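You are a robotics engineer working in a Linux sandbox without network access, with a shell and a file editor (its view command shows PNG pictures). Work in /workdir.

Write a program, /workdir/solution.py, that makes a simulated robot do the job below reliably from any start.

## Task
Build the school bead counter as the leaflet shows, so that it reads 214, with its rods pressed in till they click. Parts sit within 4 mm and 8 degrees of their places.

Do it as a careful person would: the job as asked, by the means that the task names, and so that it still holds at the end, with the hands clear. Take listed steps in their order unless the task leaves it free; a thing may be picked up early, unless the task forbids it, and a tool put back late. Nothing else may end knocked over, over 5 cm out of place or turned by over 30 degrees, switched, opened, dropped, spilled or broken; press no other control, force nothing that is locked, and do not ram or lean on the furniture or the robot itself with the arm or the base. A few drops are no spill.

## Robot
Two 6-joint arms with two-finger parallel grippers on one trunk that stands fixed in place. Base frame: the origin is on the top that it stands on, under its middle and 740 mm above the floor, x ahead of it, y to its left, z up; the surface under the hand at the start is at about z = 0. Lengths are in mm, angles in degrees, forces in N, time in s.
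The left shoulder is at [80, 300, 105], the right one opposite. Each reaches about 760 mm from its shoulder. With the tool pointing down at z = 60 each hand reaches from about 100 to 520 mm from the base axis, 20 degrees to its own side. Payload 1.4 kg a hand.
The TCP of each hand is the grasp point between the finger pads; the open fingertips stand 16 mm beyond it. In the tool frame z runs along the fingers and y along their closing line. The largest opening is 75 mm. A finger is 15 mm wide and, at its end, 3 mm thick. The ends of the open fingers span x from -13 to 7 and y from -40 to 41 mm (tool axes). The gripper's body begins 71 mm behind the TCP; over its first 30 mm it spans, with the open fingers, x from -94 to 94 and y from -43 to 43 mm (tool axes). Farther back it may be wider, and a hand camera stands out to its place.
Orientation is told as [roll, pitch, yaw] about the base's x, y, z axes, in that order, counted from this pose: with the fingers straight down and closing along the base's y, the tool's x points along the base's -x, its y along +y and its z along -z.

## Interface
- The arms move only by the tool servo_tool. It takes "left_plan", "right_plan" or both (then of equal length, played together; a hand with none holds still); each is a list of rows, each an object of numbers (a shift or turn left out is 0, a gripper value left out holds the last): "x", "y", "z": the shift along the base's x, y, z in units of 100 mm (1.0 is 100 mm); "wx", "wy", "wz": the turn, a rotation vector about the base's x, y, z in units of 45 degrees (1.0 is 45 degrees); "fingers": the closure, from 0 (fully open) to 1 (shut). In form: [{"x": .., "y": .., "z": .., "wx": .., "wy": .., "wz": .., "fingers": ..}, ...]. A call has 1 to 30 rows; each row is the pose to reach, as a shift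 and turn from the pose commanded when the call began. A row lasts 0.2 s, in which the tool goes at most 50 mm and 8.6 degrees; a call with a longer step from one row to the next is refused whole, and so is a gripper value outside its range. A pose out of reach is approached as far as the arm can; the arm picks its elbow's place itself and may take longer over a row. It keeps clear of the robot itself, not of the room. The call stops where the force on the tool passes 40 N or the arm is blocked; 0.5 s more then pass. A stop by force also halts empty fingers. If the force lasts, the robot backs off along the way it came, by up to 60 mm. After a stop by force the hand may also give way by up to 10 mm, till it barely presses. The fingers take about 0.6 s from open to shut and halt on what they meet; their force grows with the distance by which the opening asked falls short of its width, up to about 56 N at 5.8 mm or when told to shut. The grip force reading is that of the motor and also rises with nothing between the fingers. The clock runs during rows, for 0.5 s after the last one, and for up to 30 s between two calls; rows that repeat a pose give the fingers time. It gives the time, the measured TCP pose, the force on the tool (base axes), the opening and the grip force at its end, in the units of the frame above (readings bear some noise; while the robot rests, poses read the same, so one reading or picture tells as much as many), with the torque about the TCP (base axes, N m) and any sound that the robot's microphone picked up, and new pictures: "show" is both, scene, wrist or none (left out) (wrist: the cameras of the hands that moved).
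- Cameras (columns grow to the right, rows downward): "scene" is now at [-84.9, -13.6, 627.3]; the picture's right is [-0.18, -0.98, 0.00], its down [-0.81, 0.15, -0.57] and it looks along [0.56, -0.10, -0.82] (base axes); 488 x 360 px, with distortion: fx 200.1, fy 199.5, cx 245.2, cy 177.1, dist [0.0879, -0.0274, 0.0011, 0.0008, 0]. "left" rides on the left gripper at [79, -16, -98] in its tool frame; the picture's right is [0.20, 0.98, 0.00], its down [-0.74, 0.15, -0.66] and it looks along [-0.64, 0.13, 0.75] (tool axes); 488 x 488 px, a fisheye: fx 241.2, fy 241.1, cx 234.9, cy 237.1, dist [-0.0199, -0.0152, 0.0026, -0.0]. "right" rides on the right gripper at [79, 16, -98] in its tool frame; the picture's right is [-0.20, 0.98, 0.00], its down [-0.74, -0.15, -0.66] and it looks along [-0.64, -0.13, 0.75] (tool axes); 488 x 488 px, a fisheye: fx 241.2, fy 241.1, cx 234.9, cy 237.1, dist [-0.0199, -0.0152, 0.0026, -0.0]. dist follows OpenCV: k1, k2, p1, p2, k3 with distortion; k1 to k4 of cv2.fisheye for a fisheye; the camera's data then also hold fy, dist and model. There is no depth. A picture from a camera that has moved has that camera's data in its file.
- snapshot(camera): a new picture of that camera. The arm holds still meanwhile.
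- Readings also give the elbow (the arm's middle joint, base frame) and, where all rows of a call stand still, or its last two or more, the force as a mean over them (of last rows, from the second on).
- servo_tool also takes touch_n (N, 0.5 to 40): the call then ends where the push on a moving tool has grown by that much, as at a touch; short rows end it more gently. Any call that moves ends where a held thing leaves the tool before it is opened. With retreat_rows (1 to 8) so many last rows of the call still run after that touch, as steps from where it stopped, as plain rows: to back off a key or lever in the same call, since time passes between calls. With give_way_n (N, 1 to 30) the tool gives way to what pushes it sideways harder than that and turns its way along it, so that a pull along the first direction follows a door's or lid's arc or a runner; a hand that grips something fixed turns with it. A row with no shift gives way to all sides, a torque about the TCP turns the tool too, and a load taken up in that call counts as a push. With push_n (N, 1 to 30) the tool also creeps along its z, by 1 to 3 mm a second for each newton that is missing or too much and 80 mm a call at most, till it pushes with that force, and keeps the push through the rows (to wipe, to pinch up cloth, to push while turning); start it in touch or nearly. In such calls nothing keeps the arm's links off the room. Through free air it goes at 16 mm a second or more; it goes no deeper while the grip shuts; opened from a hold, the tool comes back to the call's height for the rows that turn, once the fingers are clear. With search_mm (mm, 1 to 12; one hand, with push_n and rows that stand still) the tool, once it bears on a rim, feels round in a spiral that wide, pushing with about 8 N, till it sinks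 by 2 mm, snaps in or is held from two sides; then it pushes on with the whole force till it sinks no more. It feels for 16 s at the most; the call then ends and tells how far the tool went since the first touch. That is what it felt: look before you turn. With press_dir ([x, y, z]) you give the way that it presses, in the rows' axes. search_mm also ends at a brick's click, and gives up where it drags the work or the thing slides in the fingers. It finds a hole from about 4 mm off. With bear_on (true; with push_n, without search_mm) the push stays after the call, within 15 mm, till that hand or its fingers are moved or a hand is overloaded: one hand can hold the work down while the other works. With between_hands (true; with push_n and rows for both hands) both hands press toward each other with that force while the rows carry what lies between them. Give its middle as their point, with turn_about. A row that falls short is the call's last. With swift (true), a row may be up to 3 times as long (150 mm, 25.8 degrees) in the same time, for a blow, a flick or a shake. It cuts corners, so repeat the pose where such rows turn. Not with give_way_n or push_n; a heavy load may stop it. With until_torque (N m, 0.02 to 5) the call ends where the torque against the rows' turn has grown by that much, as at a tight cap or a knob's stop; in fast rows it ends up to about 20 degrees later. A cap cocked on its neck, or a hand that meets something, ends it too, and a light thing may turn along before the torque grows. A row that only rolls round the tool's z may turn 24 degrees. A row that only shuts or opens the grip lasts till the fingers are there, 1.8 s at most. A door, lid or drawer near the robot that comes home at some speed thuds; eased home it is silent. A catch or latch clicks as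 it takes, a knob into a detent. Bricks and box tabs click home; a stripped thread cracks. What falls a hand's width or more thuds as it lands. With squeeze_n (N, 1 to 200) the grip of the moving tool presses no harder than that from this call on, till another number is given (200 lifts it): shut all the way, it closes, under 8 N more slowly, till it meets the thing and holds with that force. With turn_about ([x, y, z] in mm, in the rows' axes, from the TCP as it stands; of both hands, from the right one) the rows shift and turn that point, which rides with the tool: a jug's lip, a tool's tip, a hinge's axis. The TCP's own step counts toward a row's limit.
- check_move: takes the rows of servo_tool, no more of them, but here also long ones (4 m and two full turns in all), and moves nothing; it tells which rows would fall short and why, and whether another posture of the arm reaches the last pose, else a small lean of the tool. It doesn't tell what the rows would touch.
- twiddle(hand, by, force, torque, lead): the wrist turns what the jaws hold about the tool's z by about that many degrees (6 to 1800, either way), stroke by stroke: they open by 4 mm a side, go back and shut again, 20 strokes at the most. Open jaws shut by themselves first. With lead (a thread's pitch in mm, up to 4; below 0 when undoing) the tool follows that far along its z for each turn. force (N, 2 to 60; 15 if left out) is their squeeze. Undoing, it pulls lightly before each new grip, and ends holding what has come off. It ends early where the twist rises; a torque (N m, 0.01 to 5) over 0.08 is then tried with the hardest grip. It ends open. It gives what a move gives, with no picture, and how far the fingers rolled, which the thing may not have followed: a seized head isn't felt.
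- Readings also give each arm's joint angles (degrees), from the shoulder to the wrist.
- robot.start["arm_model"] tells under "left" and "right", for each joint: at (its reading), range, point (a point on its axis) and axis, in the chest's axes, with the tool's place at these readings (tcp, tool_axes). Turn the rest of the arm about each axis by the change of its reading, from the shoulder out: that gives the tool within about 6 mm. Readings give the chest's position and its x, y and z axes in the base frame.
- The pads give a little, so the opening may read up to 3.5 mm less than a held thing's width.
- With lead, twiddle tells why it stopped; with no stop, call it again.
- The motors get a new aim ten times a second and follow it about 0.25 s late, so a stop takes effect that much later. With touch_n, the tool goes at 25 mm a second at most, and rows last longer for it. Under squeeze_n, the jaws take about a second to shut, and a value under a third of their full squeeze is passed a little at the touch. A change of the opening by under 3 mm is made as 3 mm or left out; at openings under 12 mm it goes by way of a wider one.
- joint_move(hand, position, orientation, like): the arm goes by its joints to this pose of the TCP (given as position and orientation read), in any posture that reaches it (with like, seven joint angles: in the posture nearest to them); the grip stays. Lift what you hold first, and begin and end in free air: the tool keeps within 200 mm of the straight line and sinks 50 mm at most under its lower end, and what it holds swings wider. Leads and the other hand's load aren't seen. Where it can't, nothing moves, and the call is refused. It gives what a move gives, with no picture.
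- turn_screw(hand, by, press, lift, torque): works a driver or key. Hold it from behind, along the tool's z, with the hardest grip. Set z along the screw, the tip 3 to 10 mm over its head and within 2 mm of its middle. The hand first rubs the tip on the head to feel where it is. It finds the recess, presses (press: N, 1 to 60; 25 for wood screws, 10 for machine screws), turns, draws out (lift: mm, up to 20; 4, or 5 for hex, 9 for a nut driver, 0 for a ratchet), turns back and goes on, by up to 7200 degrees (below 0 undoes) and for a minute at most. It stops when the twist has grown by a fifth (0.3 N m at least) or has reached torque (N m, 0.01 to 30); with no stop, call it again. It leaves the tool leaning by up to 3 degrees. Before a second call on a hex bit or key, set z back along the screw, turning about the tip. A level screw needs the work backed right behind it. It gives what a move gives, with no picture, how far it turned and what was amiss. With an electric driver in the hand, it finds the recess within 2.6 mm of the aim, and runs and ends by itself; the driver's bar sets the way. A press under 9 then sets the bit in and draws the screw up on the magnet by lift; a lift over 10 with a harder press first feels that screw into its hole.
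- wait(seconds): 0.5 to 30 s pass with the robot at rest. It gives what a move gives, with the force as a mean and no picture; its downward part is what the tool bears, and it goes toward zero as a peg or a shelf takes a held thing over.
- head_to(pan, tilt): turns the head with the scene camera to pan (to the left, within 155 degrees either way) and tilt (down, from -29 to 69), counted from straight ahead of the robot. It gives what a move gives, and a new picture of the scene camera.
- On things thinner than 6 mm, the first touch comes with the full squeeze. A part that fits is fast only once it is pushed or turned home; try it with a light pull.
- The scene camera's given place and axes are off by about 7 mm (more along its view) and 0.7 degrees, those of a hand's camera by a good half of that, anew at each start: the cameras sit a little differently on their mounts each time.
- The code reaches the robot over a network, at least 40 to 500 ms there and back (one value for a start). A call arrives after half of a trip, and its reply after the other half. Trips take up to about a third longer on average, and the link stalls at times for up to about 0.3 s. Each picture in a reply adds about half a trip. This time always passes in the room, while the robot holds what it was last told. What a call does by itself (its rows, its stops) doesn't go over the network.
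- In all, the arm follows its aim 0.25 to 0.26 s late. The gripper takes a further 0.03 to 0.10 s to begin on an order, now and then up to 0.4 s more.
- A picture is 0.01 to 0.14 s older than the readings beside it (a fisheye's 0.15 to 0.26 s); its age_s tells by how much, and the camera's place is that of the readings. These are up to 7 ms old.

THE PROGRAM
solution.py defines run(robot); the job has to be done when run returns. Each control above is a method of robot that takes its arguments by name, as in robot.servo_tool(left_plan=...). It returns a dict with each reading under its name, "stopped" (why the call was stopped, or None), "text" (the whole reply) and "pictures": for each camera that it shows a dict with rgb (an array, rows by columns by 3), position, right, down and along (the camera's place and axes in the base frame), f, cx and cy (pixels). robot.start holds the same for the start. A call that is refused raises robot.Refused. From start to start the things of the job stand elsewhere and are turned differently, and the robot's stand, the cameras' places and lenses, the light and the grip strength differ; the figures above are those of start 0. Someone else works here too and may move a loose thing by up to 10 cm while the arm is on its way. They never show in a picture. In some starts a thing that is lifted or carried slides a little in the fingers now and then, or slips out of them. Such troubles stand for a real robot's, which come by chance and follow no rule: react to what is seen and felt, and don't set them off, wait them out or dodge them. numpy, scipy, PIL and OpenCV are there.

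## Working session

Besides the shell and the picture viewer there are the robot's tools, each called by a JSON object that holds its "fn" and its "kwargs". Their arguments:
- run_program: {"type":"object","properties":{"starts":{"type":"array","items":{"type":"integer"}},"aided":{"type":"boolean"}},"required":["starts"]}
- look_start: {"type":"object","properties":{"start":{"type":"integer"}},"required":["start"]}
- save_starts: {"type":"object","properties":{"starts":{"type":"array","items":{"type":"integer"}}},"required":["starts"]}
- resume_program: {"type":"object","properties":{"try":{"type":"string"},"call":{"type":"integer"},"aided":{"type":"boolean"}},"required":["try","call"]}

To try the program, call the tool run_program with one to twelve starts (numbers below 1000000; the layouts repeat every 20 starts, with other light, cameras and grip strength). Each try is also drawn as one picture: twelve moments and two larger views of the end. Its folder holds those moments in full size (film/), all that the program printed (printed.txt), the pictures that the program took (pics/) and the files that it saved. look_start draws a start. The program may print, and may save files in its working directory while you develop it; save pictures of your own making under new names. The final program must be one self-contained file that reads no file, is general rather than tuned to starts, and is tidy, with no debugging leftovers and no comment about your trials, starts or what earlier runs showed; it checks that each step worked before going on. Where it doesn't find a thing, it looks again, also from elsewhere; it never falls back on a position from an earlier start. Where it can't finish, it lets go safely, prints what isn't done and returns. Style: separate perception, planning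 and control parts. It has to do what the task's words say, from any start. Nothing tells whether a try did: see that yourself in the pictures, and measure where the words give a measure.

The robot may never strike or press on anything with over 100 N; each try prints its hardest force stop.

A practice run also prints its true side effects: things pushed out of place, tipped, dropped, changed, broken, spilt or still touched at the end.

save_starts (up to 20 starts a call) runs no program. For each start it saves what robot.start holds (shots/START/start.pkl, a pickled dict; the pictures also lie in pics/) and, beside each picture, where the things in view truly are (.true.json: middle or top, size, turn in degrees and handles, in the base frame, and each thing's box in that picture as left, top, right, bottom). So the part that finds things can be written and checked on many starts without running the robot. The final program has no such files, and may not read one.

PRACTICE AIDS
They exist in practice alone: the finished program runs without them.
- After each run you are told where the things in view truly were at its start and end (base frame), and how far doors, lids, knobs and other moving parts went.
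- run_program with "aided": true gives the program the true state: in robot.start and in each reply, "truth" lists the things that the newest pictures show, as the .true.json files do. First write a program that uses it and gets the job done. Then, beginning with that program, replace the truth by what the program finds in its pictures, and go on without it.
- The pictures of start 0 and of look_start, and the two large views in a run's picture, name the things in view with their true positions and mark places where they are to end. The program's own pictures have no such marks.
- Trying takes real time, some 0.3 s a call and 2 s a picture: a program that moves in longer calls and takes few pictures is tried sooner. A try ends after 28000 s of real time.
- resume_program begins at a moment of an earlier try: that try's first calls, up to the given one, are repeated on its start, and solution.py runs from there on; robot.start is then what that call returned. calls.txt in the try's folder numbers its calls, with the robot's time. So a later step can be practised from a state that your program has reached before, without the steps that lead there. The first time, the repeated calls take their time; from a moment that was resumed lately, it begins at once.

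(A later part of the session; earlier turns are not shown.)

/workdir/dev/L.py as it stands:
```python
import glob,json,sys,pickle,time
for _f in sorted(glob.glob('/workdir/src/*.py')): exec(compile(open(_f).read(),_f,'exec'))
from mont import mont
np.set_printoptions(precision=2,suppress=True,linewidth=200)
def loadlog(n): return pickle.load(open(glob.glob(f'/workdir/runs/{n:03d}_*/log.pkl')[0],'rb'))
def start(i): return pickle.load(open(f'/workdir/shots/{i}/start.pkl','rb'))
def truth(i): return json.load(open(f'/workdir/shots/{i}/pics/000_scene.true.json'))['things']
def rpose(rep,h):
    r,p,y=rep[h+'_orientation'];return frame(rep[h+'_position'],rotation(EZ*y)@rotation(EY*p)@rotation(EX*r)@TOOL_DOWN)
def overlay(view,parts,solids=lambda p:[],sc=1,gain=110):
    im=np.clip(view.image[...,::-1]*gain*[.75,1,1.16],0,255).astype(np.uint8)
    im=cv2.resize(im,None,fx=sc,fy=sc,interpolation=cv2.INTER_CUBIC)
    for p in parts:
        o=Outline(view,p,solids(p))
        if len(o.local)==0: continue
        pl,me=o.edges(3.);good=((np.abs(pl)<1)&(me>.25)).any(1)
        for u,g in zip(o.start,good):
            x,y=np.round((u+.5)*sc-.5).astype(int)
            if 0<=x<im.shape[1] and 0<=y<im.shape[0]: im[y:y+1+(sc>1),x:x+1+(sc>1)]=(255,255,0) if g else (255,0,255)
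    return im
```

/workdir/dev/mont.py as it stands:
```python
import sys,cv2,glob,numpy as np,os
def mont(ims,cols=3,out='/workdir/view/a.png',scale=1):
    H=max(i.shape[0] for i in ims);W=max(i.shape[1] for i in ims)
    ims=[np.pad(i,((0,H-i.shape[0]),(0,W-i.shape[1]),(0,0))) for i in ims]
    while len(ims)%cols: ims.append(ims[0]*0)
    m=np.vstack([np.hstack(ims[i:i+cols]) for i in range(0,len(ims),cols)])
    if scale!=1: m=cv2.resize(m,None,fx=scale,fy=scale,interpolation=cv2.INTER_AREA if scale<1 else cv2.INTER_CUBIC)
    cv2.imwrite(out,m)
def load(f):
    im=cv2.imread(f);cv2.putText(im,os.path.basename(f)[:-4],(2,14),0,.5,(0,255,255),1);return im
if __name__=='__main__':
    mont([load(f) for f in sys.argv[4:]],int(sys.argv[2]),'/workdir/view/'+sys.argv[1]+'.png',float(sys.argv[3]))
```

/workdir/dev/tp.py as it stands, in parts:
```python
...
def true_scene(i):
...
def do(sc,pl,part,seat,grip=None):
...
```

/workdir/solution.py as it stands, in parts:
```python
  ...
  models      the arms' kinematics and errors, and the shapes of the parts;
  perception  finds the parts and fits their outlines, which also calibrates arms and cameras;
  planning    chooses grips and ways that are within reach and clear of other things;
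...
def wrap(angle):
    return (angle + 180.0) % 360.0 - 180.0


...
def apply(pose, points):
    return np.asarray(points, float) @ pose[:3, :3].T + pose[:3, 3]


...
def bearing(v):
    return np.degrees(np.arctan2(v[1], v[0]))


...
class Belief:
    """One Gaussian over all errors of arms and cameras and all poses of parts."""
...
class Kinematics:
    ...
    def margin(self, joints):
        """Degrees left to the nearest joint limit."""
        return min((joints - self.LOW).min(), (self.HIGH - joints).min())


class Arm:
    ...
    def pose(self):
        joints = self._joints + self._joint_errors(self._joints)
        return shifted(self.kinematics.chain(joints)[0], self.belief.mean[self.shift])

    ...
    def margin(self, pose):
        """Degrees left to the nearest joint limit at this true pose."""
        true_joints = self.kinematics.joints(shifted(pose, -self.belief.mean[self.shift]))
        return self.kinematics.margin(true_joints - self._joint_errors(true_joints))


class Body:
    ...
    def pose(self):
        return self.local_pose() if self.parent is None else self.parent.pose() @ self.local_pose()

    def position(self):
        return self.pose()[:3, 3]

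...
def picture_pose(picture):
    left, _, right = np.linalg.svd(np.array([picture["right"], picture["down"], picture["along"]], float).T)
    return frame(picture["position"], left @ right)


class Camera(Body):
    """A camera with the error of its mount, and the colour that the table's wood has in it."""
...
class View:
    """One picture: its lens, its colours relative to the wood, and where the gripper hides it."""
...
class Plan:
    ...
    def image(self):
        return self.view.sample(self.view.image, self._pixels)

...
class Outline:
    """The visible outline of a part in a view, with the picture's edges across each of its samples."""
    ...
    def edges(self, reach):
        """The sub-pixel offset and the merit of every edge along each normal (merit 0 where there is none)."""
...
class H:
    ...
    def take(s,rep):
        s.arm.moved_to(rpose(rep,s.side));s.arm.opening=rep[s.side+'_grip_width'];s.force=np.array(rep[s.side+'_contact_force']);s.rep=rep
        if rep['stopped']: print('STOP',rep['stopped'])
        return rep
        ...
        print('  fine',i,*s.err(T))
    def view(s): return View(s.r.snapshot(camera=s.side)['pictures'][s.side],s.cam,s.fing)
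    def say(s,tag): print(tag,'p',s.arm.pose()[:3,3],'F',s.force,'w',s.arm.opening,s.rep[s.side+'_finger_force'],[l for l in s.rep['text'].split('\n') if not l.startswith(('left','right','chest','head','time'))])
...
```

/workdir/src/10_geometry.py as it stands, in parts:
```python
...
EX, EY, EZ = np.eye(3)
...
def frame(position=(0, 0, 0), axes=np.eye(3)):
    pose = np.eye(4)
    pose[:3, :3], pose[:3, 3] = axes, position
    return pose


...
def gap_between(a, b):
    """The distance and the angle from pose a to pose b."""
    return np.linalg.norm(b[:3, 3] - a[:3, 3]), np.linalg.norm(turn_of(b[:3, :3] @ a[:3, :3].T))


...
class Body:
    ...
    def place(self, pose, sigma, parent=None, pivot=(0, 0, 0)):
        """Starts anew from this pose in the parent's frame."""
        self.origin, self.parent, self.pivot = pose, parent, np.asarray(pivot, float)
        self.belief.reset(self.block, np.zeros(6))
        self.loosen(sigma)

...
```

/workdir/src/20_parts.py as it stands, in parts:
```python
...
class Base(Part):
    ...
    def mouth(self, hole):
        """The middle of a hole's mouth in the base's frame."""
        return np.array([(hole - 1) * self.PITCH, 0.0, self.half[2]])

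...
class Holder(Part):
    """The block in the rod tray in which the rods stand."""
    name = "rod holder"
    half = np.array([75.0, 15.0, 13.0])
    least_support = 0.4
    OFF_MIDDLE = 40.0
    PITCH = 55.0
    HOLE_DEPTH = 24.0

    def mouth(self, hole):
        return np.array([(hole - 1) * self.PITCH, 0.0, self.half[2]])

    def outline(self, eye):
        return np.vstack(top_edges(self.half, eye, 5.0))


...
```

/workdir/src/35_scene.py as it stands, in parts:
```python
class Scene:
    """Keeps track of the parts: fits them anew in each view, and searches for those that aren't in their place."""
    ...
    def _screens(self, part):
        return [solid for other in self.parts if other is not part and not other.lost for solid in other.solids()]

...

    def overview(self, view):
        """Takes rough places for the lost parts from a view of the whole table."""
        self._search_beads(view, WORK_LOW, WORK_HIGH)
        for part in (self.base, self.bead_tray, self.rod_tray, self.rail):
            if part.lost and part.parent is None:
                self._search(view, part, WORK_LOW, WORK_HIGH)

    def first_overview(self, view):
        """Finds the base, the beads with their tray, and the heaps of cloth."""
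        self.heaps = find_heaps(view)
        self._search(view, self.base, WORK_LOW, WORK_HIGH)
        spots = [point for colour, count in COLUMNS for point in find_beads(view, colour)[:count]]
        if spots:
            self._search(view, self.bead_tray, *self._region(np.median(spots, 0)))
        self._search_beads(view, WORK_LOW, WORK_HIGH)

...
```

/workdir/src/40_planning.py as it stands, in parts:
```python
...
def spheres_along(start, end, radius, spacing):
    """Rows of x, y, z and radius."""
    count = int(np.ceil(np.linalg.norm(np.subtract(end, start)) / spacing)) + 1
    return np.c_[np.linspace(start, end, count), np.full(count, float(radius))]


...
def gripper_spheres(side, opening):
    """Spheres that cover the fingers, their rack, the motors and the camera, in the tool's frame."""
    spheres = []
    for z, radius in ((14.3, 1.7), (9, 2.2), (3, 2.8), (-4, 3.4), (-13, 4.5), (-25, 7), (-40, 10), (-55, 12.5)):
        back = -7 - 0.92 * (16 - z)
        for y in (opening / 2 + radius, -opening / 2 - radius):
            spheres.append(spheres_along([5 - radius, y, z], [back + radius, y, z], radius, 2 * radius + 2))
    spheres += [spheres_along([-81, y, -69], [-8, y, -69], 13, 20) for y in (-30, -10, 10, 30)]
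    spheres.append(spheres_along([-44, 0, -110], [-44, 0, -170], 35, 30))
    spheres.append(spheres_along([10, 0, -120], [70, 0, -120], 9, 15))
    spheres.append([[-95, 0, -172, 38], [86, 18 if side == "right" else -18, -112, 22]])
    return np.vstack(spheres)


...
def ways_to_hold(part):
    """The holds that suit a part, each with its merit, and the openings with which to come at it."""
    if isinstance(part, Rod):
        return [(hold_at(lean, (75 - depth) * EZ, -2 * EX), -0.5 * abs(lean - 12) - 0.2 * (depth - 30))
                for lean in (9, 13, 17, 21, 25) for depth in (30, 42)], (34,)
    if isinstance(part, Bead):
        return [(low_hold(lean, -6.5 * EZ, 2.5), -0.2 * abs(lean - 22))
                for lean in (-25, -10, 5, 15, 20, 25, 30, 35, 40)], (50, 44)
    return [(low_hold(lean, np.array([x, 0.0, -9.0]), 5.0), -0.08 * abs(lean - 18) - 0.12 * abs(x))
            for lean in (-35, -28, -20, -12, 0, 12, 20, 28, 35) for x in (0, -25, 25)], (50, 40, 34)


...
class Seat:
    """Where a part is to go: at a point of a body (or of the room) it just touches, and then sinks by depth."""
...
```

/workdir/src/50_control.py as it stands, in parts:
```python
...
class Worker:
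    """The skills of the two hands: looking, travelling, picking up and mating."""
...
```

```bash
        print("The bead counter is built and reads 214.")
    assembly.attempt("clearing the hands", assembly.finish)
E
sed -i 's/^import itertools$/import functools\nimport itertools/' src/10_geometry.py
cat > dev/tp.py <<'E'
# offline planning on the true layouts
from L import *
def things(i):
    T={}
    for f in glob.glob(f'/workdir/shots/{i}/pics/*.true.json'):
        for t in json.load(open(f))['things']: T[(t['name'],tuple(t['centre']))]=t
    return list(T.values())
def true_scene(i):
    T=things(i);s=start(i);b=Belief();sc=Scene(b)
    arms=[Arm(b,h,(60,y),rpose(s,h)) for h,y in(('right',-300),('left',300))]
    g=lambda n:[t for t in T if t['name']==n]
    def put(p,pos,yaw,parent=None): p.place(flat_frame(pos,yaw),np.zeros(6),parent);p.known,p.lost=True,False
    t=g('bead counter base')[0];put(sc.base,t['centre'],t['yaw'])
    t=g('white rod tray')[0];put(sc.rod_tray,[*t['centre'][:2],6.5],t['yaw'])
    put(sc.holder,[0,40,10.5],0,sc.rod_tray)
    for k,r in enumerate(sc.rods): put(r,[55*(k-1),0,64],0,sc.holder)
    t=g('blue top rail')[0];put(sc.rail,t['centre'],t['yaw'])
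    t=g('white bead tray')
    if t: put(sc.bead_tray,[*t[0]['centre'][:2],6.5],t[0]['yaw'])
    else:
        r=min((x for x in g('red bead') if x['centre'][2]>9),key=lambda x:x['centre'][1]);put(sc.bead_tray,[r['centre'][0]+28,r['centre'][1]+48,6.5],-90)
    for c,_ in COLUMNS:
        for bd,t in zip([x for x in sc.beads if x.colour==c],g(c+' bead')): put(bd,np.array(t['centre'])-[0,0,.5],0)
    cam=Camera(b,picture_pose(s['pictures']['scene']));sc.heaps=find_heaps(View(s['pictures']['scene'],cam))
    return sc,arms,Planner(sc,arms)
def desc(arm,P):
    q=arm.kinematics.joints(P);lean=np.degrees(np.arctan2(-P[2,0],-P[2,2]));h=bearing(np.cross(P[:3,1],EZ))
    return f'{arm.side[0]} L{lean:.0f} d{wrap(h-bearing(P[:3,3]-arm.foot)):.0f} m{arm.margin(P):.0f}'
def go(pl,arm,P):
    a=pl.column(arm,arm.pose());c=pl.column(arm,P);legs=pl.cruise(arm,a[-1],c[-1]);arm.moved_to(arm.reading_for(P))
    return ('' if legs and len(legs)==1 else f' v{legs and len(legs)}')+('' if c[-1][2,3]>200 else f' top{c[-1][2,3]:.0f}')
def do(sc,pl,part,seat,grip=None):
    g=grip or pl.grip(part,seat,pl.arms)
    if not g: return None
    arm=g.arm;arm.opening=g.opening
    for o in pl.arms:
        if o is not arm: o.moved_to(o.reading_for(pl.home(o)))
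    gap=clearance(moved_spheres(g.pose(),gripper_spheres(arm.side,g.opening)),sc.obstacles(part))
    out=desc(arm,g.pose())+f' o{g.opening} c{gap:.0f}'+go(pl,arm,g.pose());sc.grasped(arm,part);arm.opening=2*part.half[1]
    st=pl.stance(arm,seat)
    if not st: return out+' NO STANCE'
    out+=' > '+desc(arm,st.pose(7))+go(pl,arm,st.pose())
    if isinstance(part,Bead) and seat.body: out+=f' dp{pl.free_depth(arm,st,70):.0f}'
    if isinstance(part,Rail): out+=f' tilt{np.degrees(np.arccos(st.turn[2,2])):.0f} x{part.pivot[0]:.0f}'
    if isinstance(part,Rod): out+=f' g{75-part.pivot[2]:.0f}'
    return out
if __name__=='__main__':
  for i in map(int,sys.argv[1:]):
    t0=time.time();sc,arms,pl=true_scene(i);base=sc.base;base.sense=1;print('==',i,len(sc.heaps))
    for hole in sorted(range(3),key=lambda h:-apply(base.pose(),base.mouth(h))[1]):
        seat=Seat(base,base.mouth(hole)+75*EZ,20.);rod=min((r for r in sc.rods if r not in base.rods),key=lambda r:np.linalg.norm(r.position()-seat.pose()[:3,3]))
        print(' rod',do(sc,pl,rod,seat),end=' |');base.rods[hole]=rod;rod.place(frame(seat.point-20*EZ),np.zeros(6),base)
        for a in arms: a.load=None
    print()
    for k,(c,n) in enumerate(COLUMNS):
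        for j in range(n):
            seat=Seat(base.rods[k],81.5*EZ,40.);bs=sorted(sc.loose_beads(c),key=lambda r:np.linalg.norm(r.position()-seat.pose()[:3,3]))
            for bd in bs:
                r=do(sc,pl,bd,seat)
                if r: break
            if not r:
                bd=bs[0];h=pl.handover(bd,seat)
                if h:
                    r='FERRY '+do(sc,pl,bd,h[1],h[0])+str(h[1].point);sc.released(h[0].arm,h[1].pose(),np.zeros(6));r+=' '+str(do(sc,pl,bd,seat))
            print(' ',c[0],r,end=' |');bd.place(frame(base.mouth(k)+(6.5+13*j)*EZ),np.zeros(6),base)
            for a in arms: a.load=None
    print('\n rail',do(sc,pl,sc.rail,Seat(base,154*EZ,10.,(0,-3,3,-6,6))),'%.0fs'%(time.time()-t0))
E
cd dev; (OMP_NUM_THREADS=1 timeout 500 python3 tp.py 0 1 2 3 4 5 6 7 8 9 > /tmp/a.txt 2>&1 &  OMP_NUM_THREADS=1 timeout 500 python3 tp.py 10 11 12 13 14 15 16 17 18 19 > /tmp/b.txt 2>&1; wait); cat /tmp/a.txt /tmp/b.txt
```

```text
== 0 6
 rod r L13 d7 m22 o34 c16 > r L13 d7 m13 g30 | rod r L13 d4 m24 o34 c12 > r L13 d-7 m15 g30 | rod r L13 d-1 m25 o34 c30 > r L13 d4 m17 g30 |
  r r L20 d-23 m54 o50 c9 > r L20 d8 m11 dp70 |  r r L20 d53 m35 o50 c11 > r L20 d8 m11 dp70 |  y r L25 d1 m48 o50 c9 > r L25 d-7 m18 dp60 |  g r L25 d-12 m50 o50 c7 > r L25 d4 m21 dp65 |  g r L20 d-31 m50 o50 c11 > r L20 d4 m17 dp70 |  g r L15 d-59 m33 o50 c11 > r L15 d4 m12 dp70 |  g r L25 d23 m39 o50 c9 > r L25 d4 m21 dp60 |
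 rail r L20 d-39 m31 o50 c12 > r L20 d-48 m8 tilt0 x20 8s
== 1 14
 rod r L13 d-7 m24 o34 c16 > r L13 d6 m17 g30 | rod r L13 d5 m25 o34 c16 > r L13 d-5 m18 g30 | rod r L13 d-0 m25 o34 c30 > r L13 d2 m16 g30 |
  r r L20 d-11 m46 o50 c9 > r L20 d6 m18 dp70 |  r r L30 d-5 m18 o50 c16 > r L30 d6 m31 dp70 |  y r L20 d-1 m50 o50 c13 > r L20 d-5 m18 dp70 |  g r L20 d-23 m43 o50 c7 > r L20 d2 m15 dp70 |  g r L20 d-17 m40 o50 c7 > r L20 d2 m15 dp70 |  g r L20 d-12 m34 o50 c6 > r L20 d2 m15 dp70 |  g r L25 d-2 m27 o50 c30 > r L25 d2 m19 dp70 |
 rail r L20 d-65 m35 o50 c12 > r L20 d26 m15 tilt0 x-5 9s
== 2 4
 rod r L13 d1 m25 o34 c14 > r L13 d-1 m17 g30 | rod r L13 d-2 m24 o34 c16 > r L13 d-5 m18 g30 | rod r L13 d-5 m24 o34 c30 > r L13 d6 m18 g30 |
  r r L25 d-24 m48 o50 c7 > r L25 d7 m23 dp70 |  r l L20 d54 m28 o44 c4 > l L20 d4 m12 dp65 |  y r L20 d-26 m18 o50 c9 > r L20 d-5 m18 dp70 |  g r L25 d-17 m49 o50 c7 > r L25 d-1 m25 dp60 |  g l L15 d43 m25 o50 c15 > l L15 d-4 m13 dp60 |  g r L20 d-34 m16 o50 c11 > r L20 d-1 m19 dp65 |  g l L20 d-1 m35 o50 c17 > l L20 d-4 m19 dp70 |
 rail r L20 d88 m25 o50 c12 > r L20 d71 m6 tilt3 x5 9s
== 3 3
 rod r L13 d-2 m23 o34 c14 > r L13 d7 m18 g30 | rod r L13 d-2 m22 o34 c16 > r L13 d3 m17 g30 | rod r L13 d-2 m22 o34 c30 > r L13 d-4 m16 g30 |
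  r r L20 d-30 m40 o50 c7 > r L20 d-4 m18 dp70 |  r r L35 d52 m39 o50 c3 > r L35 d11 m37 dp45 |  y r L20 d-31 m27 o50 c9 > r L20 d3 m19 dp65 |  g r L25 d-22 m51 o50 c7 > r L25 d7 m23 dp70 |  g r L20 d-40 m28 o50 c11 > r L20 d7 m18 dp70 |  g l L15 d49 m24 o50 c12 > l L15 d-5 m10 dp70 |  g l L15 d63 m25 o50 c10 > l L15 d-5 m10 dp70 |
 rail l L35 d-31 m24 o50 c16 > l L35 d62 m10 tilt0 x8 9s
== 4 13
 rod r L13 d-7 m24 o34 c16 > r L13 d4 m17 g30 | rod r L13 d5 m25 o34 c16 > r L13 d-2 m18 g30 | rod r L13 d-0 m25 o34 c30 > r L13 d5 m16 g30 |
  r r L20 d-34 m48 o50 c13 > r L20 d4 m18 dp70 |  r r L20 d74 m27 o50 c10 > r L20 d4 m18 dp70 |  y r L35 d21 m36 o50 c12 > r L35 d-2 m33 dp55 |  g r L20 d-10 m51 o50 c7 > r L20 d5 m15 dp60 |  g r L20 d-29 m44 o50 c11 > r L20 d5 m15 dp60 |  g r L20 d-7 m40 o50 c20 > r L20 d5 m15 dp60 |  g r L25 d44 m27 o50 c11 > r L25 d5 m19 dp70 |
 rail r L20 d-65 m35 o50 c12 > r L20 d-32 m14 tilt0 x-5 8s
== 5 15
 rod r L13 d-2 m25 o34 c16 > r L13 d-3 m16 g30 | rod r L13 d-5 m25 o34 c16 > r L13 d-3 m18 g30 | rod r L13 d6 m25 o34 c30 > r L13 d-4 m16 g30 |
  r r L25 d-19 m58 o50 c7 > r L25 d-4 m20 dp70 |  r r L20 d-24 m40 o50 c9 > r L20 d-4 m16 dp70 |  y r L20 d-37 m43 o50 c13 > r L20 d-3 m18 dp70 |  g r L25 d-10 m59 o50 c7 > r L25 d-3 m25 dp60 |  g r L25 d-14 m55 o50 c7 > r L25 d-3 m25 dp60 |  g r L20 d-32 m37 o50 c11 > r L20 d-3 m18 dp70 |  g r L30 d10 m15 o50 c8 > r L30 d-3 m31 dp50 |
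 rail r L12 d-87 m34 o50 c10 > r L12 d-3 m9 tilt0 x3 9s
== 6 4
 rod r L13 d-4 m22 o34 c16 > r L13 d3 m18 g30 | rod r L13 d-4 m23 o34 c16 > r L13 d-2 m17 g30 | rod r L13 d-6 m23 o34 c30 > r L13 d-3 m16 g30 |
  r r L20 d-11 m53 o50 c5 > r L20 d-3 m15 dp70 |  r r L20 d-45 m36 o50 c13 > r L20 d-3 m15 dp70 |  y r L40 d38 m49 o50 c28 > r L40 d-2 m35 dp45 |  g r L25 d-16 m60 o50 c7 > r L25 d3 m23 dp65 |  g r L25 d-20 m56 o50 c7 > r L25 d3 m23 dp65 |  g r L25 d-22 m51 o50 c7 > r L25 d3 m23 dp65 |  g r L20 d-24 m34 o50 c6 > r L20 d3 m18 dp70 |
 rail r L20 d-66 m27 o50 c13 > r L20 d54 m8 tilt0 x20 10s
== 7 15
 rod r L13 d6 m24 o34 c16 > r L13 d-1 m17 g30 | rod r L13 d3 m25 o34 c16 > r L13 d-2 m17 g30 | rod r L13 d-2 m25 o34 c30 > r L13 d-5 m18 g30 |
  r r L25 d-19 m58 o50 c7 > r L25 d-5 m23 dp60 |  r r L20 d-74 m31 o50 c9 > r L20 d-5 m18 dp70 |  y r L20 d-37 m43 o50 c13 > r L20 d-2 m17 dp70 |  g r L25 d-10 m59 o50 c7 > r L25 d-1 m22 dp70 |  g r L20 d-29 m44 o50 c11 > r L20 d-1 m17 dp70 |  g r L25 d17 m21 o50 c12 > r L25 d-1 m21 dp70 |  g r L30 d23 m21 o50 c9 > r L30 d-1 m26 dp70 |
 rail r L12 d-70 m39 o34 c-0 > r L12 d-78 m3 tilt3 x3 11s
== 8 15
 rod r L13 d-7 m24 o34 c16 > r L13 d3 m15 g30 | rod r L13 d5 m25 o34 c16 > r L13 d2 m17 g30 | rod r L13 d-0 m25 o34 c30 > r L13 d-2 m18 g30 |
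  r r L25 d-19 m58 o50 c7 > r L25 d-2 m23 dp60 |  r r L20 d-77 m14 o50 c10 > r L20 d-2 m18 dp70 |  y r L20 d-37 m43 o50 c13 > r L20 d2 m16 dp65 |  g r L20 d-10 m51 o50 c7 > r L20 d3 m14 dp70 |  g r L20 d-29 m44 o50 c11 > r L20 d3 m14 dp70 |  g r L15 d-76 m27 o50 c14 v2 > r L15 d3 m10 v2 dp70 |  g r L20 d29 m22 o50 c5 > r L20 d3 m14 dp70 |
 rail r L20 d-65 m35 o50 c12 > r L20 d-59 m6 tilt0 x-5 10s
== 9 12
 rod r L13 d-4 m22 o34 c16 > r L13 d-6 m18 g30 | rod r L13 d-4 m22 o34 c16 > r L13 d7 m18 g30 | rod r L13 d-5 m23 o34 c30 > r L13 d4 m18 g30 |
  r l L20 d13 m35 o50 c9 > l L20 d4 m15 dp70 |  r r L40 d67 m24 o50 c4 > r L40 d-6 m38 dp70 |  y r L20 d-45 m36 o50 c13 v2 > r L20 d7 m18 dp70 |  g r L25 d-20 m56 o50 c7 > r L25 d4 m23 dp70 |  g r L20 d-37 m39 o50 c11 > r L20 d4 m18 dp70 |  g r L25 d-26 m17 o50 c6 > r L25 d4 m24 dp70 |  g r L35 d18 m13 o50 c8 > r L35 d4 m34 dp70 |
 rail r L-0 d-73 m30 o50 c10 > r L-0 d-89 m4 tilt6 x-26 9s
== 10 19
 rod r L13 d3 m22 o34 c16 > r L13 d-3 m13 g30 | rod r L13 d1 m24 o34 c12 > r L13 d-6 m16 g30 | rod r L13 d-4 m25 o34 c30 > r L13 d1 m18 g30 |
  r r L20 d-23 m54 o50 c9 > r L20 d-3 m11 dp60 |  r r L20 d12 m55 o50 c4 > r L20 d-3 m11 dp60 |  y r L30 d22 m49 o50 c12 > r L30 d-7 m23 dp65 |  g r L25 d-12 m50 o50 c7 > r L25 d1 m23 dp70 |  g r L25 d-16 m60 o50 c7 > r L25 d1 m23 dp70 |  g r L20 d-35 m46 o50 c11 > r L20 d1 m18 dp70 |  g r L25 d-1 m49 o50 c12 > r L25 d1 m23 dp70 |
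 rail r L20 d-48 m28 o50 c12 > r L20 d-37 m11 tilt0 x-5 8s
== 11 13
 rod r L13 d2 m24 o34 c16 > r L13 d3 m18 g30 | rod r L13 d-1 m25 o34 c16 > r L13 d-5 m17 g30 | rod r L13 d-5 m25 o34 c30 > r L13 d6 m16 g30 |
  r r L20 d-34 m48 o50 c13 > r L20 d6 m14 dp60 |  r r L15 d-76 m23 o50 c10 > r L15 d6 m11 dp55 |  y r L35 d23 m34 o50 c10 > r L35 d11 m31 dp55 |  g r L25 d-10 m59 o50 c7 > r L25 d3 m24 dp70 |  g r L20 d-29 m44 o50 c11 > r L20 d3 m19 dp70 |  g r L20 d-19 m23 o50 c6 > r L20 d3 m19 dp70 |  g r L35 d17 m44 o50 c11 > r L35 d3 m36 dp55 |
 rail r L20 d-73 m39 o40 c4 > r L20 d37 m13 tilt0 x20 8s
== 12 13
 rod r L13 d-1 m24 o34 c16 > r L13 d-3 m17 g30 | rod r L13 d-4 m25 o34 c16 > r L13 d7 m14 g30 | rod r L13 d7 m25 o34 c30 > r L13 d-4 m8 v2 g30 |
  r r L20 d-34 m48 o50 c13 > r L20 d-4 m6 dp70 |  r l L30 d11 m25 o50 c12 > l L30 d-17 m14 dp55 |  y r L15 d-61 m16 o50 c10 > r L15 d7 m9 dp60 |  g r L25 d-10 m59 o50 c7 > r L25 d-3 m21 dp60 |  g r L20 d-29 m44 o50 c11 > r L20 d-3 m17 dp65 |  g r L20 d-75 m28 o50 c9 > r L20 d-3 m17 dp65 |  g r L35 d25 m25 o50 c14 > r L35 d-3 m30 dp45 |
 rail r L20 d-70 m38 o40 c5 > r L20 d-24 m10 tilt0 x-5 8s
== 13 6
 rod r L13 d5 m24 o34 c16 > r L13 d-1 m18 g30 | rod r L13 d1 m25 o34 c12 > r L13 d3 m17 g30 | rod r L13 d-5 m24 o34 c30 > r L13 d-7 m14 g30 |
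  r r L20 d-15 m54 o50 c7 > r L20 d-7 m12 dp70 |  r r L15 d62 m16 o50 c11 > r L15 d-7 m9 dp70 |  y r L20 d-34 m48 o50 c13 > r L20 d3 m17 dp70 |  g r L25 d-5 m56 o50 c7 > r L25 d-1 m24 dp70 |  g r L20 d-25 m50 o50 c11 > r L20 d-1 m19 dp70 |  g r L20 d77 m34 o50 c11 > r L20 d-1 m19 dp70 |  g r L35 d27 m47 o50 c11 > r L35 d-1 m36 dp60 |
 rail r L20 d-50 m36 o50 c12 > r L20 d18 m15 tilt0 x-5 8s
== 14 16
 rod r L13 d-4 m24 o34 c16 > r L13 d3 m17 g30 | rod r L13 d8 m25 o34 c16 > r L13 d-3 m18 g30 | rod r L13 d2 m25 o34 c30 > r L13 d-6 m17 g30 |
  r r L20 d-34 m48 o50 c13 > r L20 d3 m19 dp70 |  r r L20 d-39 m36 o50 c13 > r L20 d3 m19 dp70 |  y r L15 d-76 m15 o50 c8 > r L15 d-3 m13 dp65 |  g r L25 d-10 m59 o50 c7 > r L25 d-6 m21 dp70 |  g r L25 d-14 m55 o50 c7 > r L25 d-6 m21 dp70 |  g r L25 d-17 m50 o50 c7 > r L25 d-6 m21 dp70 |  g r L20 d-19 m23 o50 c6 > r L20 d-6 m17 dp70 |
 rail r L20 d-61 m35 o50 c12 > r L20 d58 m7 tilt0 x-5 9s
== 15 14
 rod r L13 d-1 m24 o34 c16 > r L13 d7 m17 g30 | rod r L13 d-5 m25 o34 c12 > r L13 d3 m18 g30 | rod r L13 d5 m25 o34 c30 > r L13 d-3 m17 g30 |
  r r L20 d-34 m48 o50 c13 > r L20 d-3 m19 dp70 |  r r L25 d14 m29 o50 c10 > r L25 d-3 m24 dp60 |  y r L15 d-75 m30 o50 c16 v2 > r L15 d3 m13 v2 dp65 |  g r L20 d-10 m51 o50 c7 > r L20 d7 m17 dp70 |  g r L25 d-14 m55 o50 c7 > r L25 d7 m22 dp70 |  g r L20 d-32 m37 o50 c11 > r L20 d7 m17 dp70 |  g r L35 d5 m37 o50 c12 > r L35 d7 m31 dp70 |
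 rail r L20 d-57 m34 o50 c12 > r L20 d-58 m7 tilt0 x-5 10s
== 16 8
 rod r L13 d-2 m21 o34 c16 > r L13 d-3 m18 g30 | rod r L13 d-1 m22 o34 c16 > r L13 d-6 m18 g30 | rod r L13 d-3 m23 o34 c30 > r L13 d5 m18 g30 |
  r l L20 d13 m35 o50 c9 > l L20 d7 m16 dp70 |  r r L30 d83 m19 o50 c10 > r L30 d-3 m29 dp70 |  y r L20 d-45 m36 o50 c13 v2 > r L20 d-6 m18 dp70 |  g r L25 d-20 m56 o50 c7 > r L25 d5 m24 dp70 |  g r L25 d-22 m51 o50 c7 > r L25 d5 m24 dp70 |  g r L20 d-39 m29 o50 c11 > r L20 d5 m18 dp70 |  g FERRY l L-25 d66 m26 o50 c1 top104 > l L-25 d79 m15[320.    0.    6.5] r L20 d-34 m48 o50 c12 > r L20 d5 m18 dp70 |
 rail r L-0 d-70 m29 o50 c12 > r L-0 d-81 m4 tilt6 x-1 13s
== 17 13
 rod r L13 d1 m24 o34 c16 > r L13 d7 m18 g30 | rod r L13 d-2 m25 o34 c16 > r L13 d5 m17 g30 | rod r L13 d-6 m25 o34 c30 > r L13 d1 m13 g30 |
  r r L20 d-19 m51 o50 c7 > r L20 d1 m11 dp70 |  r r L20 d-24 m40 o50 c9 > r L20 d1 m12 dp70 |  y r L20 d-37 m43 o50 c13 > r L20 d5 m16 dp70 |  g r L25 d-10 m59 o50 c7 > r L25 d7 m24 dp60 |  g r L20 d-29 m44 o50 c11 > r L20 d7 m18 dp65 |  g r L20 d74 m28 o50 c11 > r L20 d7 m18 dp65 |  g r L40 d25 m34 o50 c9 > r L40 d7 m41 dp55 |
 rail r L12 d-73 m36 o50 c12 > r L12 d-11 m9 tilt0 x-3 10s
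== 18 13
 rod r L13 d2 m24 o34 c16 > r L13 d-4 m17 g30 | rod r L13 d-1 m25 o34 c12 > r L13 d-5 m17 g30 | rod r L13 d-7 m25 o34 c30 > r L13 d-7 m17 g30 |
  r r L20 d-34 m48 o50 c13 > r L20 d-4 m17 dp70 |  r r L20 d5 m31 o50 c5 > r L20 d-4 m17 dp70 |  y r L20 d-63 m22 o50 c9 v2 > r L20 d-5 m17 dp70 |  g r L25 d-10 m59 o50 c7 > r L25 d-7 m22 dp60 |  g r L25 d-14 m55 o50 c7 > r L25 d-7 m22 dp60 |  g r L25 d-17 m50 o50 c7 > r L25 d-7 m22 dp60 |  g r L20 d-19 m23 o50 c6 > r L20 d-7 m17 dp65 |
 rail r L12 d-53 m39 o50 c12 > r L12 d-81 m5 tilt6 x-3 11s
== 19 13
 rod r L13 d-4 m22 o34 c16 > r L13 d4 m18 g30 | rod r L13 d-4 m22 o34 c16 > r L13 d2 m17 g30 | rod r L13 d-5 m23 o34 c30 > r L13 d-3 m13 g30 |
  r l L20 d13 m35 o50 c9 > l L20 d3 m15 dp70 |  r l L20 d47 m20 o50 c10 > l L20 d3 m15 dp70 |  y r L20 d-45 m36 o50 c13 > r L20 d2 m17 dp70 |  g r L20 d-20 m49 o50 c7 > r L20 d-3 m12 dp70 |  g r L20 d-37 m39 o50 c11 > r L20 d-3 m12 dp70 |  g r L30 d4 m28 o44 c4 > r L30 d-3 m19 dp70 |  g r L40 d26 m32 o50 c7 > r L40 d44 m10 dp70 |
 rail r L12 d-74 m27 o50 c12 > r L12 d-14 m8 tilt0 x-3 11s
```

```bash
cd /workdir; python3 - <<'E'
p='src/40_planning.py';s=open(p).read()
s=s.replace('''    spheres.append(spheres_along([-44, 0, -110], [-44, 0, -170], 35, 30))
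    spheres.append(spheres_along([10, 0, -120], [70, 0, -120], 9, 15))
    spheres.append([[-95, 0, -172, 38], [86, 18 if side == "right" else -18, -112, 22]])''','''    spheres.append(spheres_along([-44, 0, -115], [-44, 0, -170], 40, 30))
    spheres.append(spheres_along([10, 0, -120], [70, 0, -120], 15, 15))
    spheres.append([[-95, 0, -172, 44], [86, 18 if side == "right" else -18, -112, 30]])''')
s=s.replace('''-0.08 * abs(lean - 18) - 0.12 * abs(x))
            for lean in (-35, -28, -20, -12, 0, 12, 20, 28, 35) for x in (0, -25, 25)], (50, 40, 34)''','''-0.08 * abs(lean - 18) - 0.07 * abs(x))
            for lean in (-35, -28, -20, -12, 0, 12, 20, 28, 35) for x in (0, -25, 25, -50, 50)], (50, 40, 34)''')
open(p,'w').write(s)
E
cd dev; cat > q.py <<'E'
from tp import *
for tilts in((0,),(0,-3,3)):
  for i in(2,3,6,7,8,9,14,15,16,18):
    sc,arms,pl=true_scene(i);base=sc.base
    for k,r in enumerate(sc.rods): r.place(frame(base.mouth(k)+55*EZ),np.zeros(6),base)
    for b in sc.beads: b.known=False
    print(i,do(sc,pl,sc.rail,Seat(base,154*EZ,10.,tilts)))
E
python3 q.py
```

```text
2 r L28 d73 m33 o50 c12 > r L28 d62 m9 tilt0 x-44
3 r L20 d51 m26 o50 c11 > r L20 d-54 m8 tilt0 x20
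6 r L20 d-58 m28 o50 c13 > r L20 d50 m10 tilt0 x46
7 r L20 d99 m14 o34 c1 > r L20 d-67 m4 tilt0 x46
8 r L20 d-53 m38 o50 c12 > r L20 d-49 m10 tilt0 x45
9 r L-28 d130 m19 o40 c5 top187 > r L-28 d106 m3 tilt0 x46
14 r L20 d-55 m37 o50 c12 > r L20 d54 m9 tilt0 x20
15 r L20 d-51 m36 o50 c12 > r L20 d-54 m9 tilt0 x20
16 r L-28 d-89 m27 o50 c11 top116 > r L-28 d108 m4 tilt0 x-46
18 r L20 d-44 m40 o50 c12 > r L20 d-70 m3 tilt0 x45
2 r L28 d73 m33 o50 c12 > r L28 d62 m9 tilt0 x-44
3 r L20 d51 m26 o50 c11 > r L20 d-54 m8 tilt0 x20
6 r L20 d-58 m28 o50 c13 > r L20 d50 m10 tilt0 x46
7 r L20 d99 m14 o34 c1 > r L20 d-67 m7 tilt3 x46
8 r L20 d-53 m38 o50 c12 > r L20 d-49 m10 tilt0 x45
9 r L-12 d-83 m30 o50 c10 top151 > r L-12 d107 m4 tilt3 x-49
14 r L20 d-55 m37 o50 c12 > r L20 d54 m9 tilt0 x20
15 r L20 d-51 m36 o50 c12 > r L20 d-54 m9 tilt0 x20
16 r L12 d-53 m30 o50 c12 > r L12 d-72 m4 tilt3 x47
18 r L20 d-44 m40 o50 c12 > r L20 d-70 m6 tilt3 x45
```

```bash
cd /workdir; cat > dev/dbg.py <<'E'


# ---------------- development wrapper ----------------
import pickle,time,traceback,builtins
np.set_printoptions(precision=1,suppress=True,linewidth=220)
TR=[];LOG=[];STATE={'truth':None,'t':0,'fits':[],'n':0,'ims':[]}
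def tr(*a): TR.append(f'[{len(LOG)-1} {STATE["t"]:.0f}s] '+' '.join(map(str,a)))
def print(*a): tr('PRINT',*a);builtins.print(f'[{len(LOG)-1}]',*a)
class Logged:
    def __init__(s,robot): s._r=robot;s.start=robot.start;s.Refused=robot.Refused;LOG.append(('start',{},robot.start))
    def __getattr__(s,name):
        def call(**kw):
            rep=getattr(s._r,name)(**kw);small=dict(rep)
            if rep.get('pictures'): small['pictures']={k:{a:b for a,b in v.items() if a!='rgb'} for k,v in rep['pictures'].items()}
            LOG.append((name,kw,small));STATE['t']=rep.get('time_s',STATE['t'])
            if rep.get('pictures'): STATE['truth']=rep.get('truth')
            if rep.get('heard') or rep['stopped']: tr('HEARD',rep.get('heard'),'STOP',rep['stopped'])
            extra=[l for l in rep['text'].split('\n') if l and not l.startswith(('left_','right_','chest','head','time','left joints','right joints','heard'))]
            if extra and name!='snapshot': tr('TEXT',extra)
            return rep
        return call
def overlay(view,scene,gain=110):
    im=np.clip(view.image[...,::-1]*gain*[.75,1,1.16],0,255).astype(np.uint8);sc=2
    im=cv2.resize(im,None,fx=sc,fy=sc,interpolation=cv2.INTER_CUBIC)
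    for p in scene.parts:
        if not p.known: continue
        o=Outline(view,p,scene._screens(p))
        if len(o.local)==0: continue
        pl,me=o.edges(3.);good=((np.abs(pl)<1.2)&(me>.25)).any(1)
        for u,g in zip(o.start,good):
            x,y=np.round((u+.5)*sc-.5).astype(int)
            if 0<=x<im.shape[1] and 0<=y<im.shape[0]: im[y:y+2,x:x+2]=(0,0,255) if p.lost else (255,255,0) if g else (255,0,255)
    cv2.putText(im,str(len(LOG)-1),(5,40),0,1.3,(0,255,255),3)
    return im
def short(p): return p.colour[0].upper() if isinstance(p,Bead) else {'base':'B','rod':'r','rail':'RL','bead tray':'bt','rod tray':'rt','rod holder':'H'}.get(p.name,'f')
_fit_part=fit_part
def fit_part(view,part,*a):
    s=_fit_part(view,part,*a)
    if s is not None: STATE['fits'].append(f'{short(part)}{"*" if isinstance(part.parent,Arm) else ""}{"" if s>=part.least_support else "!"}{min(99,100*s):.0f}')
    return s
TN={'base':'bead counter base','rod':'wooden counter rod','rail':'blue top rail','bead tray':'white bead tray','rod tray':'white rod tray'}
def true_of(p):
    T=STATE['truth'] or [];T=T.get('things',T) if isinstance(T,dict) else T
    c=[np.array(t['centre'],float) for t in T if t['name']==TN.get(p.name,p.name)]
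    return min(c,key=lambda c:np.linalg.norm(c-p.position())) if c else None
def hook(cls,name,after,before=None):
    f=getattr(cls,name)
    def g(self,*a,**k):
        if before: before(self,*a,**k)
        r=f(self,*a,**k)
        if after: after(self,r,*a,**k)
        return r
    setattr(cls,name,g)
def seen(self,r,view,wanted=(),around=None):
    out='look '+' '.join(STATE['fits']);STATE['fits']=[]
    ps=list(wanted)+[p for p in self.parts if isinstance(p.parent,Arm)]
    for p in ps:
        t=true_of(p);out+=f' | {short(p)} {p.position()}'+('' if t is None else f' e{p.position()-t}')
        if isinstance(p.parent,Arm): out+=f' held {self.belief.mean[p.block]}'
    tr(out,'sense',self.base.sense);cv2.imwrite(f'o{len(LOG)-1:03d}.jpg',overlay(view,self),[1,85])
hook(Scene,'observe',seen)
def over(self,r,view):
    tr('overview',[(short(p),p.position()[:2].round().tolist()) for p in self.parts if not p.lost and p.parent is None]);cv2.imwrite(f'o{len(LOG)-1:03d}.jpg',overlay(view,self),[1,85])
hook(Scene,'overview',over);hook(Scene,'first_overview',over)
hook(Scene,'calibrate',lambda s,r,v:tr('calibrate',r))
def desc(arm,P):
    lean=np.degrees(np.arctan2(-P[2,0],-P[2,2]));h=bearing(np.cross(P[:3,1],EZ))
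    return f'{arm.side[0]} {P[:3,3].round()} L{lean:.0f} d{wrap(h-bearing(P[:3,3]-arm.foot)):.0f} m{arm.margin(P):.0f}'
hook(Worker,'pick',None,lambda s,g:tr('PICK',g.part.name,desc(g.arm,g.pose()),'o',g.opening))
hook(Planner,'stance',lambda s,r,arm,seat:tr('stance',r and desc(arm,r.pose())))
hook(Scene,'grasped',lambda s,r,arm,p:tr('grasped',arm.opening,p.hold[:3,3],p.hold[:3,2]*57.3))
hook(Scene,'touched',lambda s,r,p,e:tr('MISSED excess',round(e,1)))
hook(Assembly,'attempt',None,lambda s,name,a:tr('==',name))
def force(h): return np.array(next(r for n,k,r in LOG[::-1] if h.side+'_contact_force' in r)[h.side+'_contact_force'])
hook(Hand,'push',lambda h,r,pose,stride,F=0:tr('push',F,'rest',h.arm.pose()[:3,3]-pose[:3,3],'F',force(h),'w',h.arm.opening))
def settled(h,r,pose,tol,point=(0,0,0)):
    m=apply(pose,point)-apply(h.arm.pose(),point)
    if np.linalg.norm(m*[1,1,.6])>tol: tr('unsettled',m,round(gap_between(pose,h.arm.pose())[1],1),'F',force(h))
hook(Hand,'settle',settled)
def followed(h,r,poses,*a,**k):
    d,w=gap_between(poses[-1],h.arm.pose())
    if d>9 or w>3: tr('lag',round(d,1),round(w,1),h.arm.pose()[:3,3]-poses[-1][:3,3],'F',force(h))
hook(Hand,'follow',followed)
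_run=run
def run(robot):
    t0=time.time()
    try: _run(Logged(robot))
    except Exception: print(traceback.format_exc())
    finally:
        builtins.print('calls',len(LOG),'pics',sum(n=='snapshot' for n,k,r in LOG),'cpu %.0f'%time.process_time())
        open('trace.txt','w').write('\n'.join(TR)+'\n');pickle.dump(LOG,open('log.pkl','wb'))
E
cat > dev/mk.sh <<'E'
#!/bin/bash
cd /workdir; if [ "$1" = final ]; then cat src/*.py > solution.py; else cat src/*.py dev/dbg.py > solution.py; fi; python3 -m py_compile solution.py; wc -l solution.py
E
dev/mk.sh; cd dev; cat > t7.py <<'E'
from L import *
for i in range(20):
    s=start(i);T=truth(i);b=Belief();sc=Scene(b);cam=Camera(b,picture_pose(s['pictures']['scene']),Worker.HEAD_SIGMA);t0=time.time()
    sc.first_overview(View(s['pictures']['scene'],cam))
    TN={'base':'bead counter base','bead tray':'white bead tray'}
    def e(p):
        c=[np.array(t['centre'],float) for t in T if t['name']==TN.get(p.name,p.name)]
        if p.lost: return 'LOST'
        if not c: return str(p.position().round())
        c=min(c,key=lambda c:np.linalg.norm(c-p.position()));return '%.0f'%np.linalg.norm((c-p.position())[:2])+('z!' if p.is_round and abs(c[2]-p.position()[2])>1 else '')
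    print(i,[e(p) for p in[sc.base,sc.bead_tray]+sc.beads],'%.1f'%(time.time()-t0))
E
python3 t7.py
```

```text
2016 solution.py
0 ['17', '[229.  50.   6.]', '12', '13', '13', '14', '12', '16', '17'] 3.9
1 ['7', '9', '10', '13', '10', '13', '12', '11', '12'] 3.5
2 ['21', '22', '32', '28', '30', '29', '32', '31', '34'] 3.4
3 ['12', '10', '9', '10', '9', '9', '11', '11', '8'] 3.0
4 ['4', '8', '6', '4', '8', '7', '6', '4', '4'] 4.0
5 ['9', '9', '10', '10', '11', '12', '11', '11', '11'] 3.8
6 ['4', '[209.  98.   6.]', '4', '3', '7', '4', '4', '4', '3'] 3.2
7 ['16', '12', '12', '13', '13', '11', '12', '13', '15'] 3.4
8 ['5', '10', '11', '10', '10', '11', '9', '9', '11'] 3.2
9 ['9', '4', '1', '2', '2', '1', '2', '2', '2'] 3.2
10 ['17', '[233.  48.   6.]', '17', '18', '20', '17', '19', '19', '20'] 3.1
11 ['12', '10', '11', '11', '11', '12', '12', '11', '10'] 3.6
12 ['2', '6', '5', '5', '4', '4', '6', '4', '4'] 4.1
13 ['14', '[256.  44.   6.]', '10', '8', '16', '11', '6', '10', '11'] 3.6
14 ['11', '14', '13', '13', '13', '12', '13', '12', '12'] 3.9
15 ['13', '12', '12', '11', '10', '12', '11', '12', '12'] 4.1
16 ['5', '7', '10', '7', '8', '8', '8', '11', '8'] 3.9
17 ['17', '18', '19', '17', '19', '21', '18', '19', '20'] 3.6
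18 ['4', '4', '2', '3', '5', '3', '2', '2', '2'] 3.4
19 ['7', '3', '8', '6', '7', '9', '7', '6', '6'] 3.1
```

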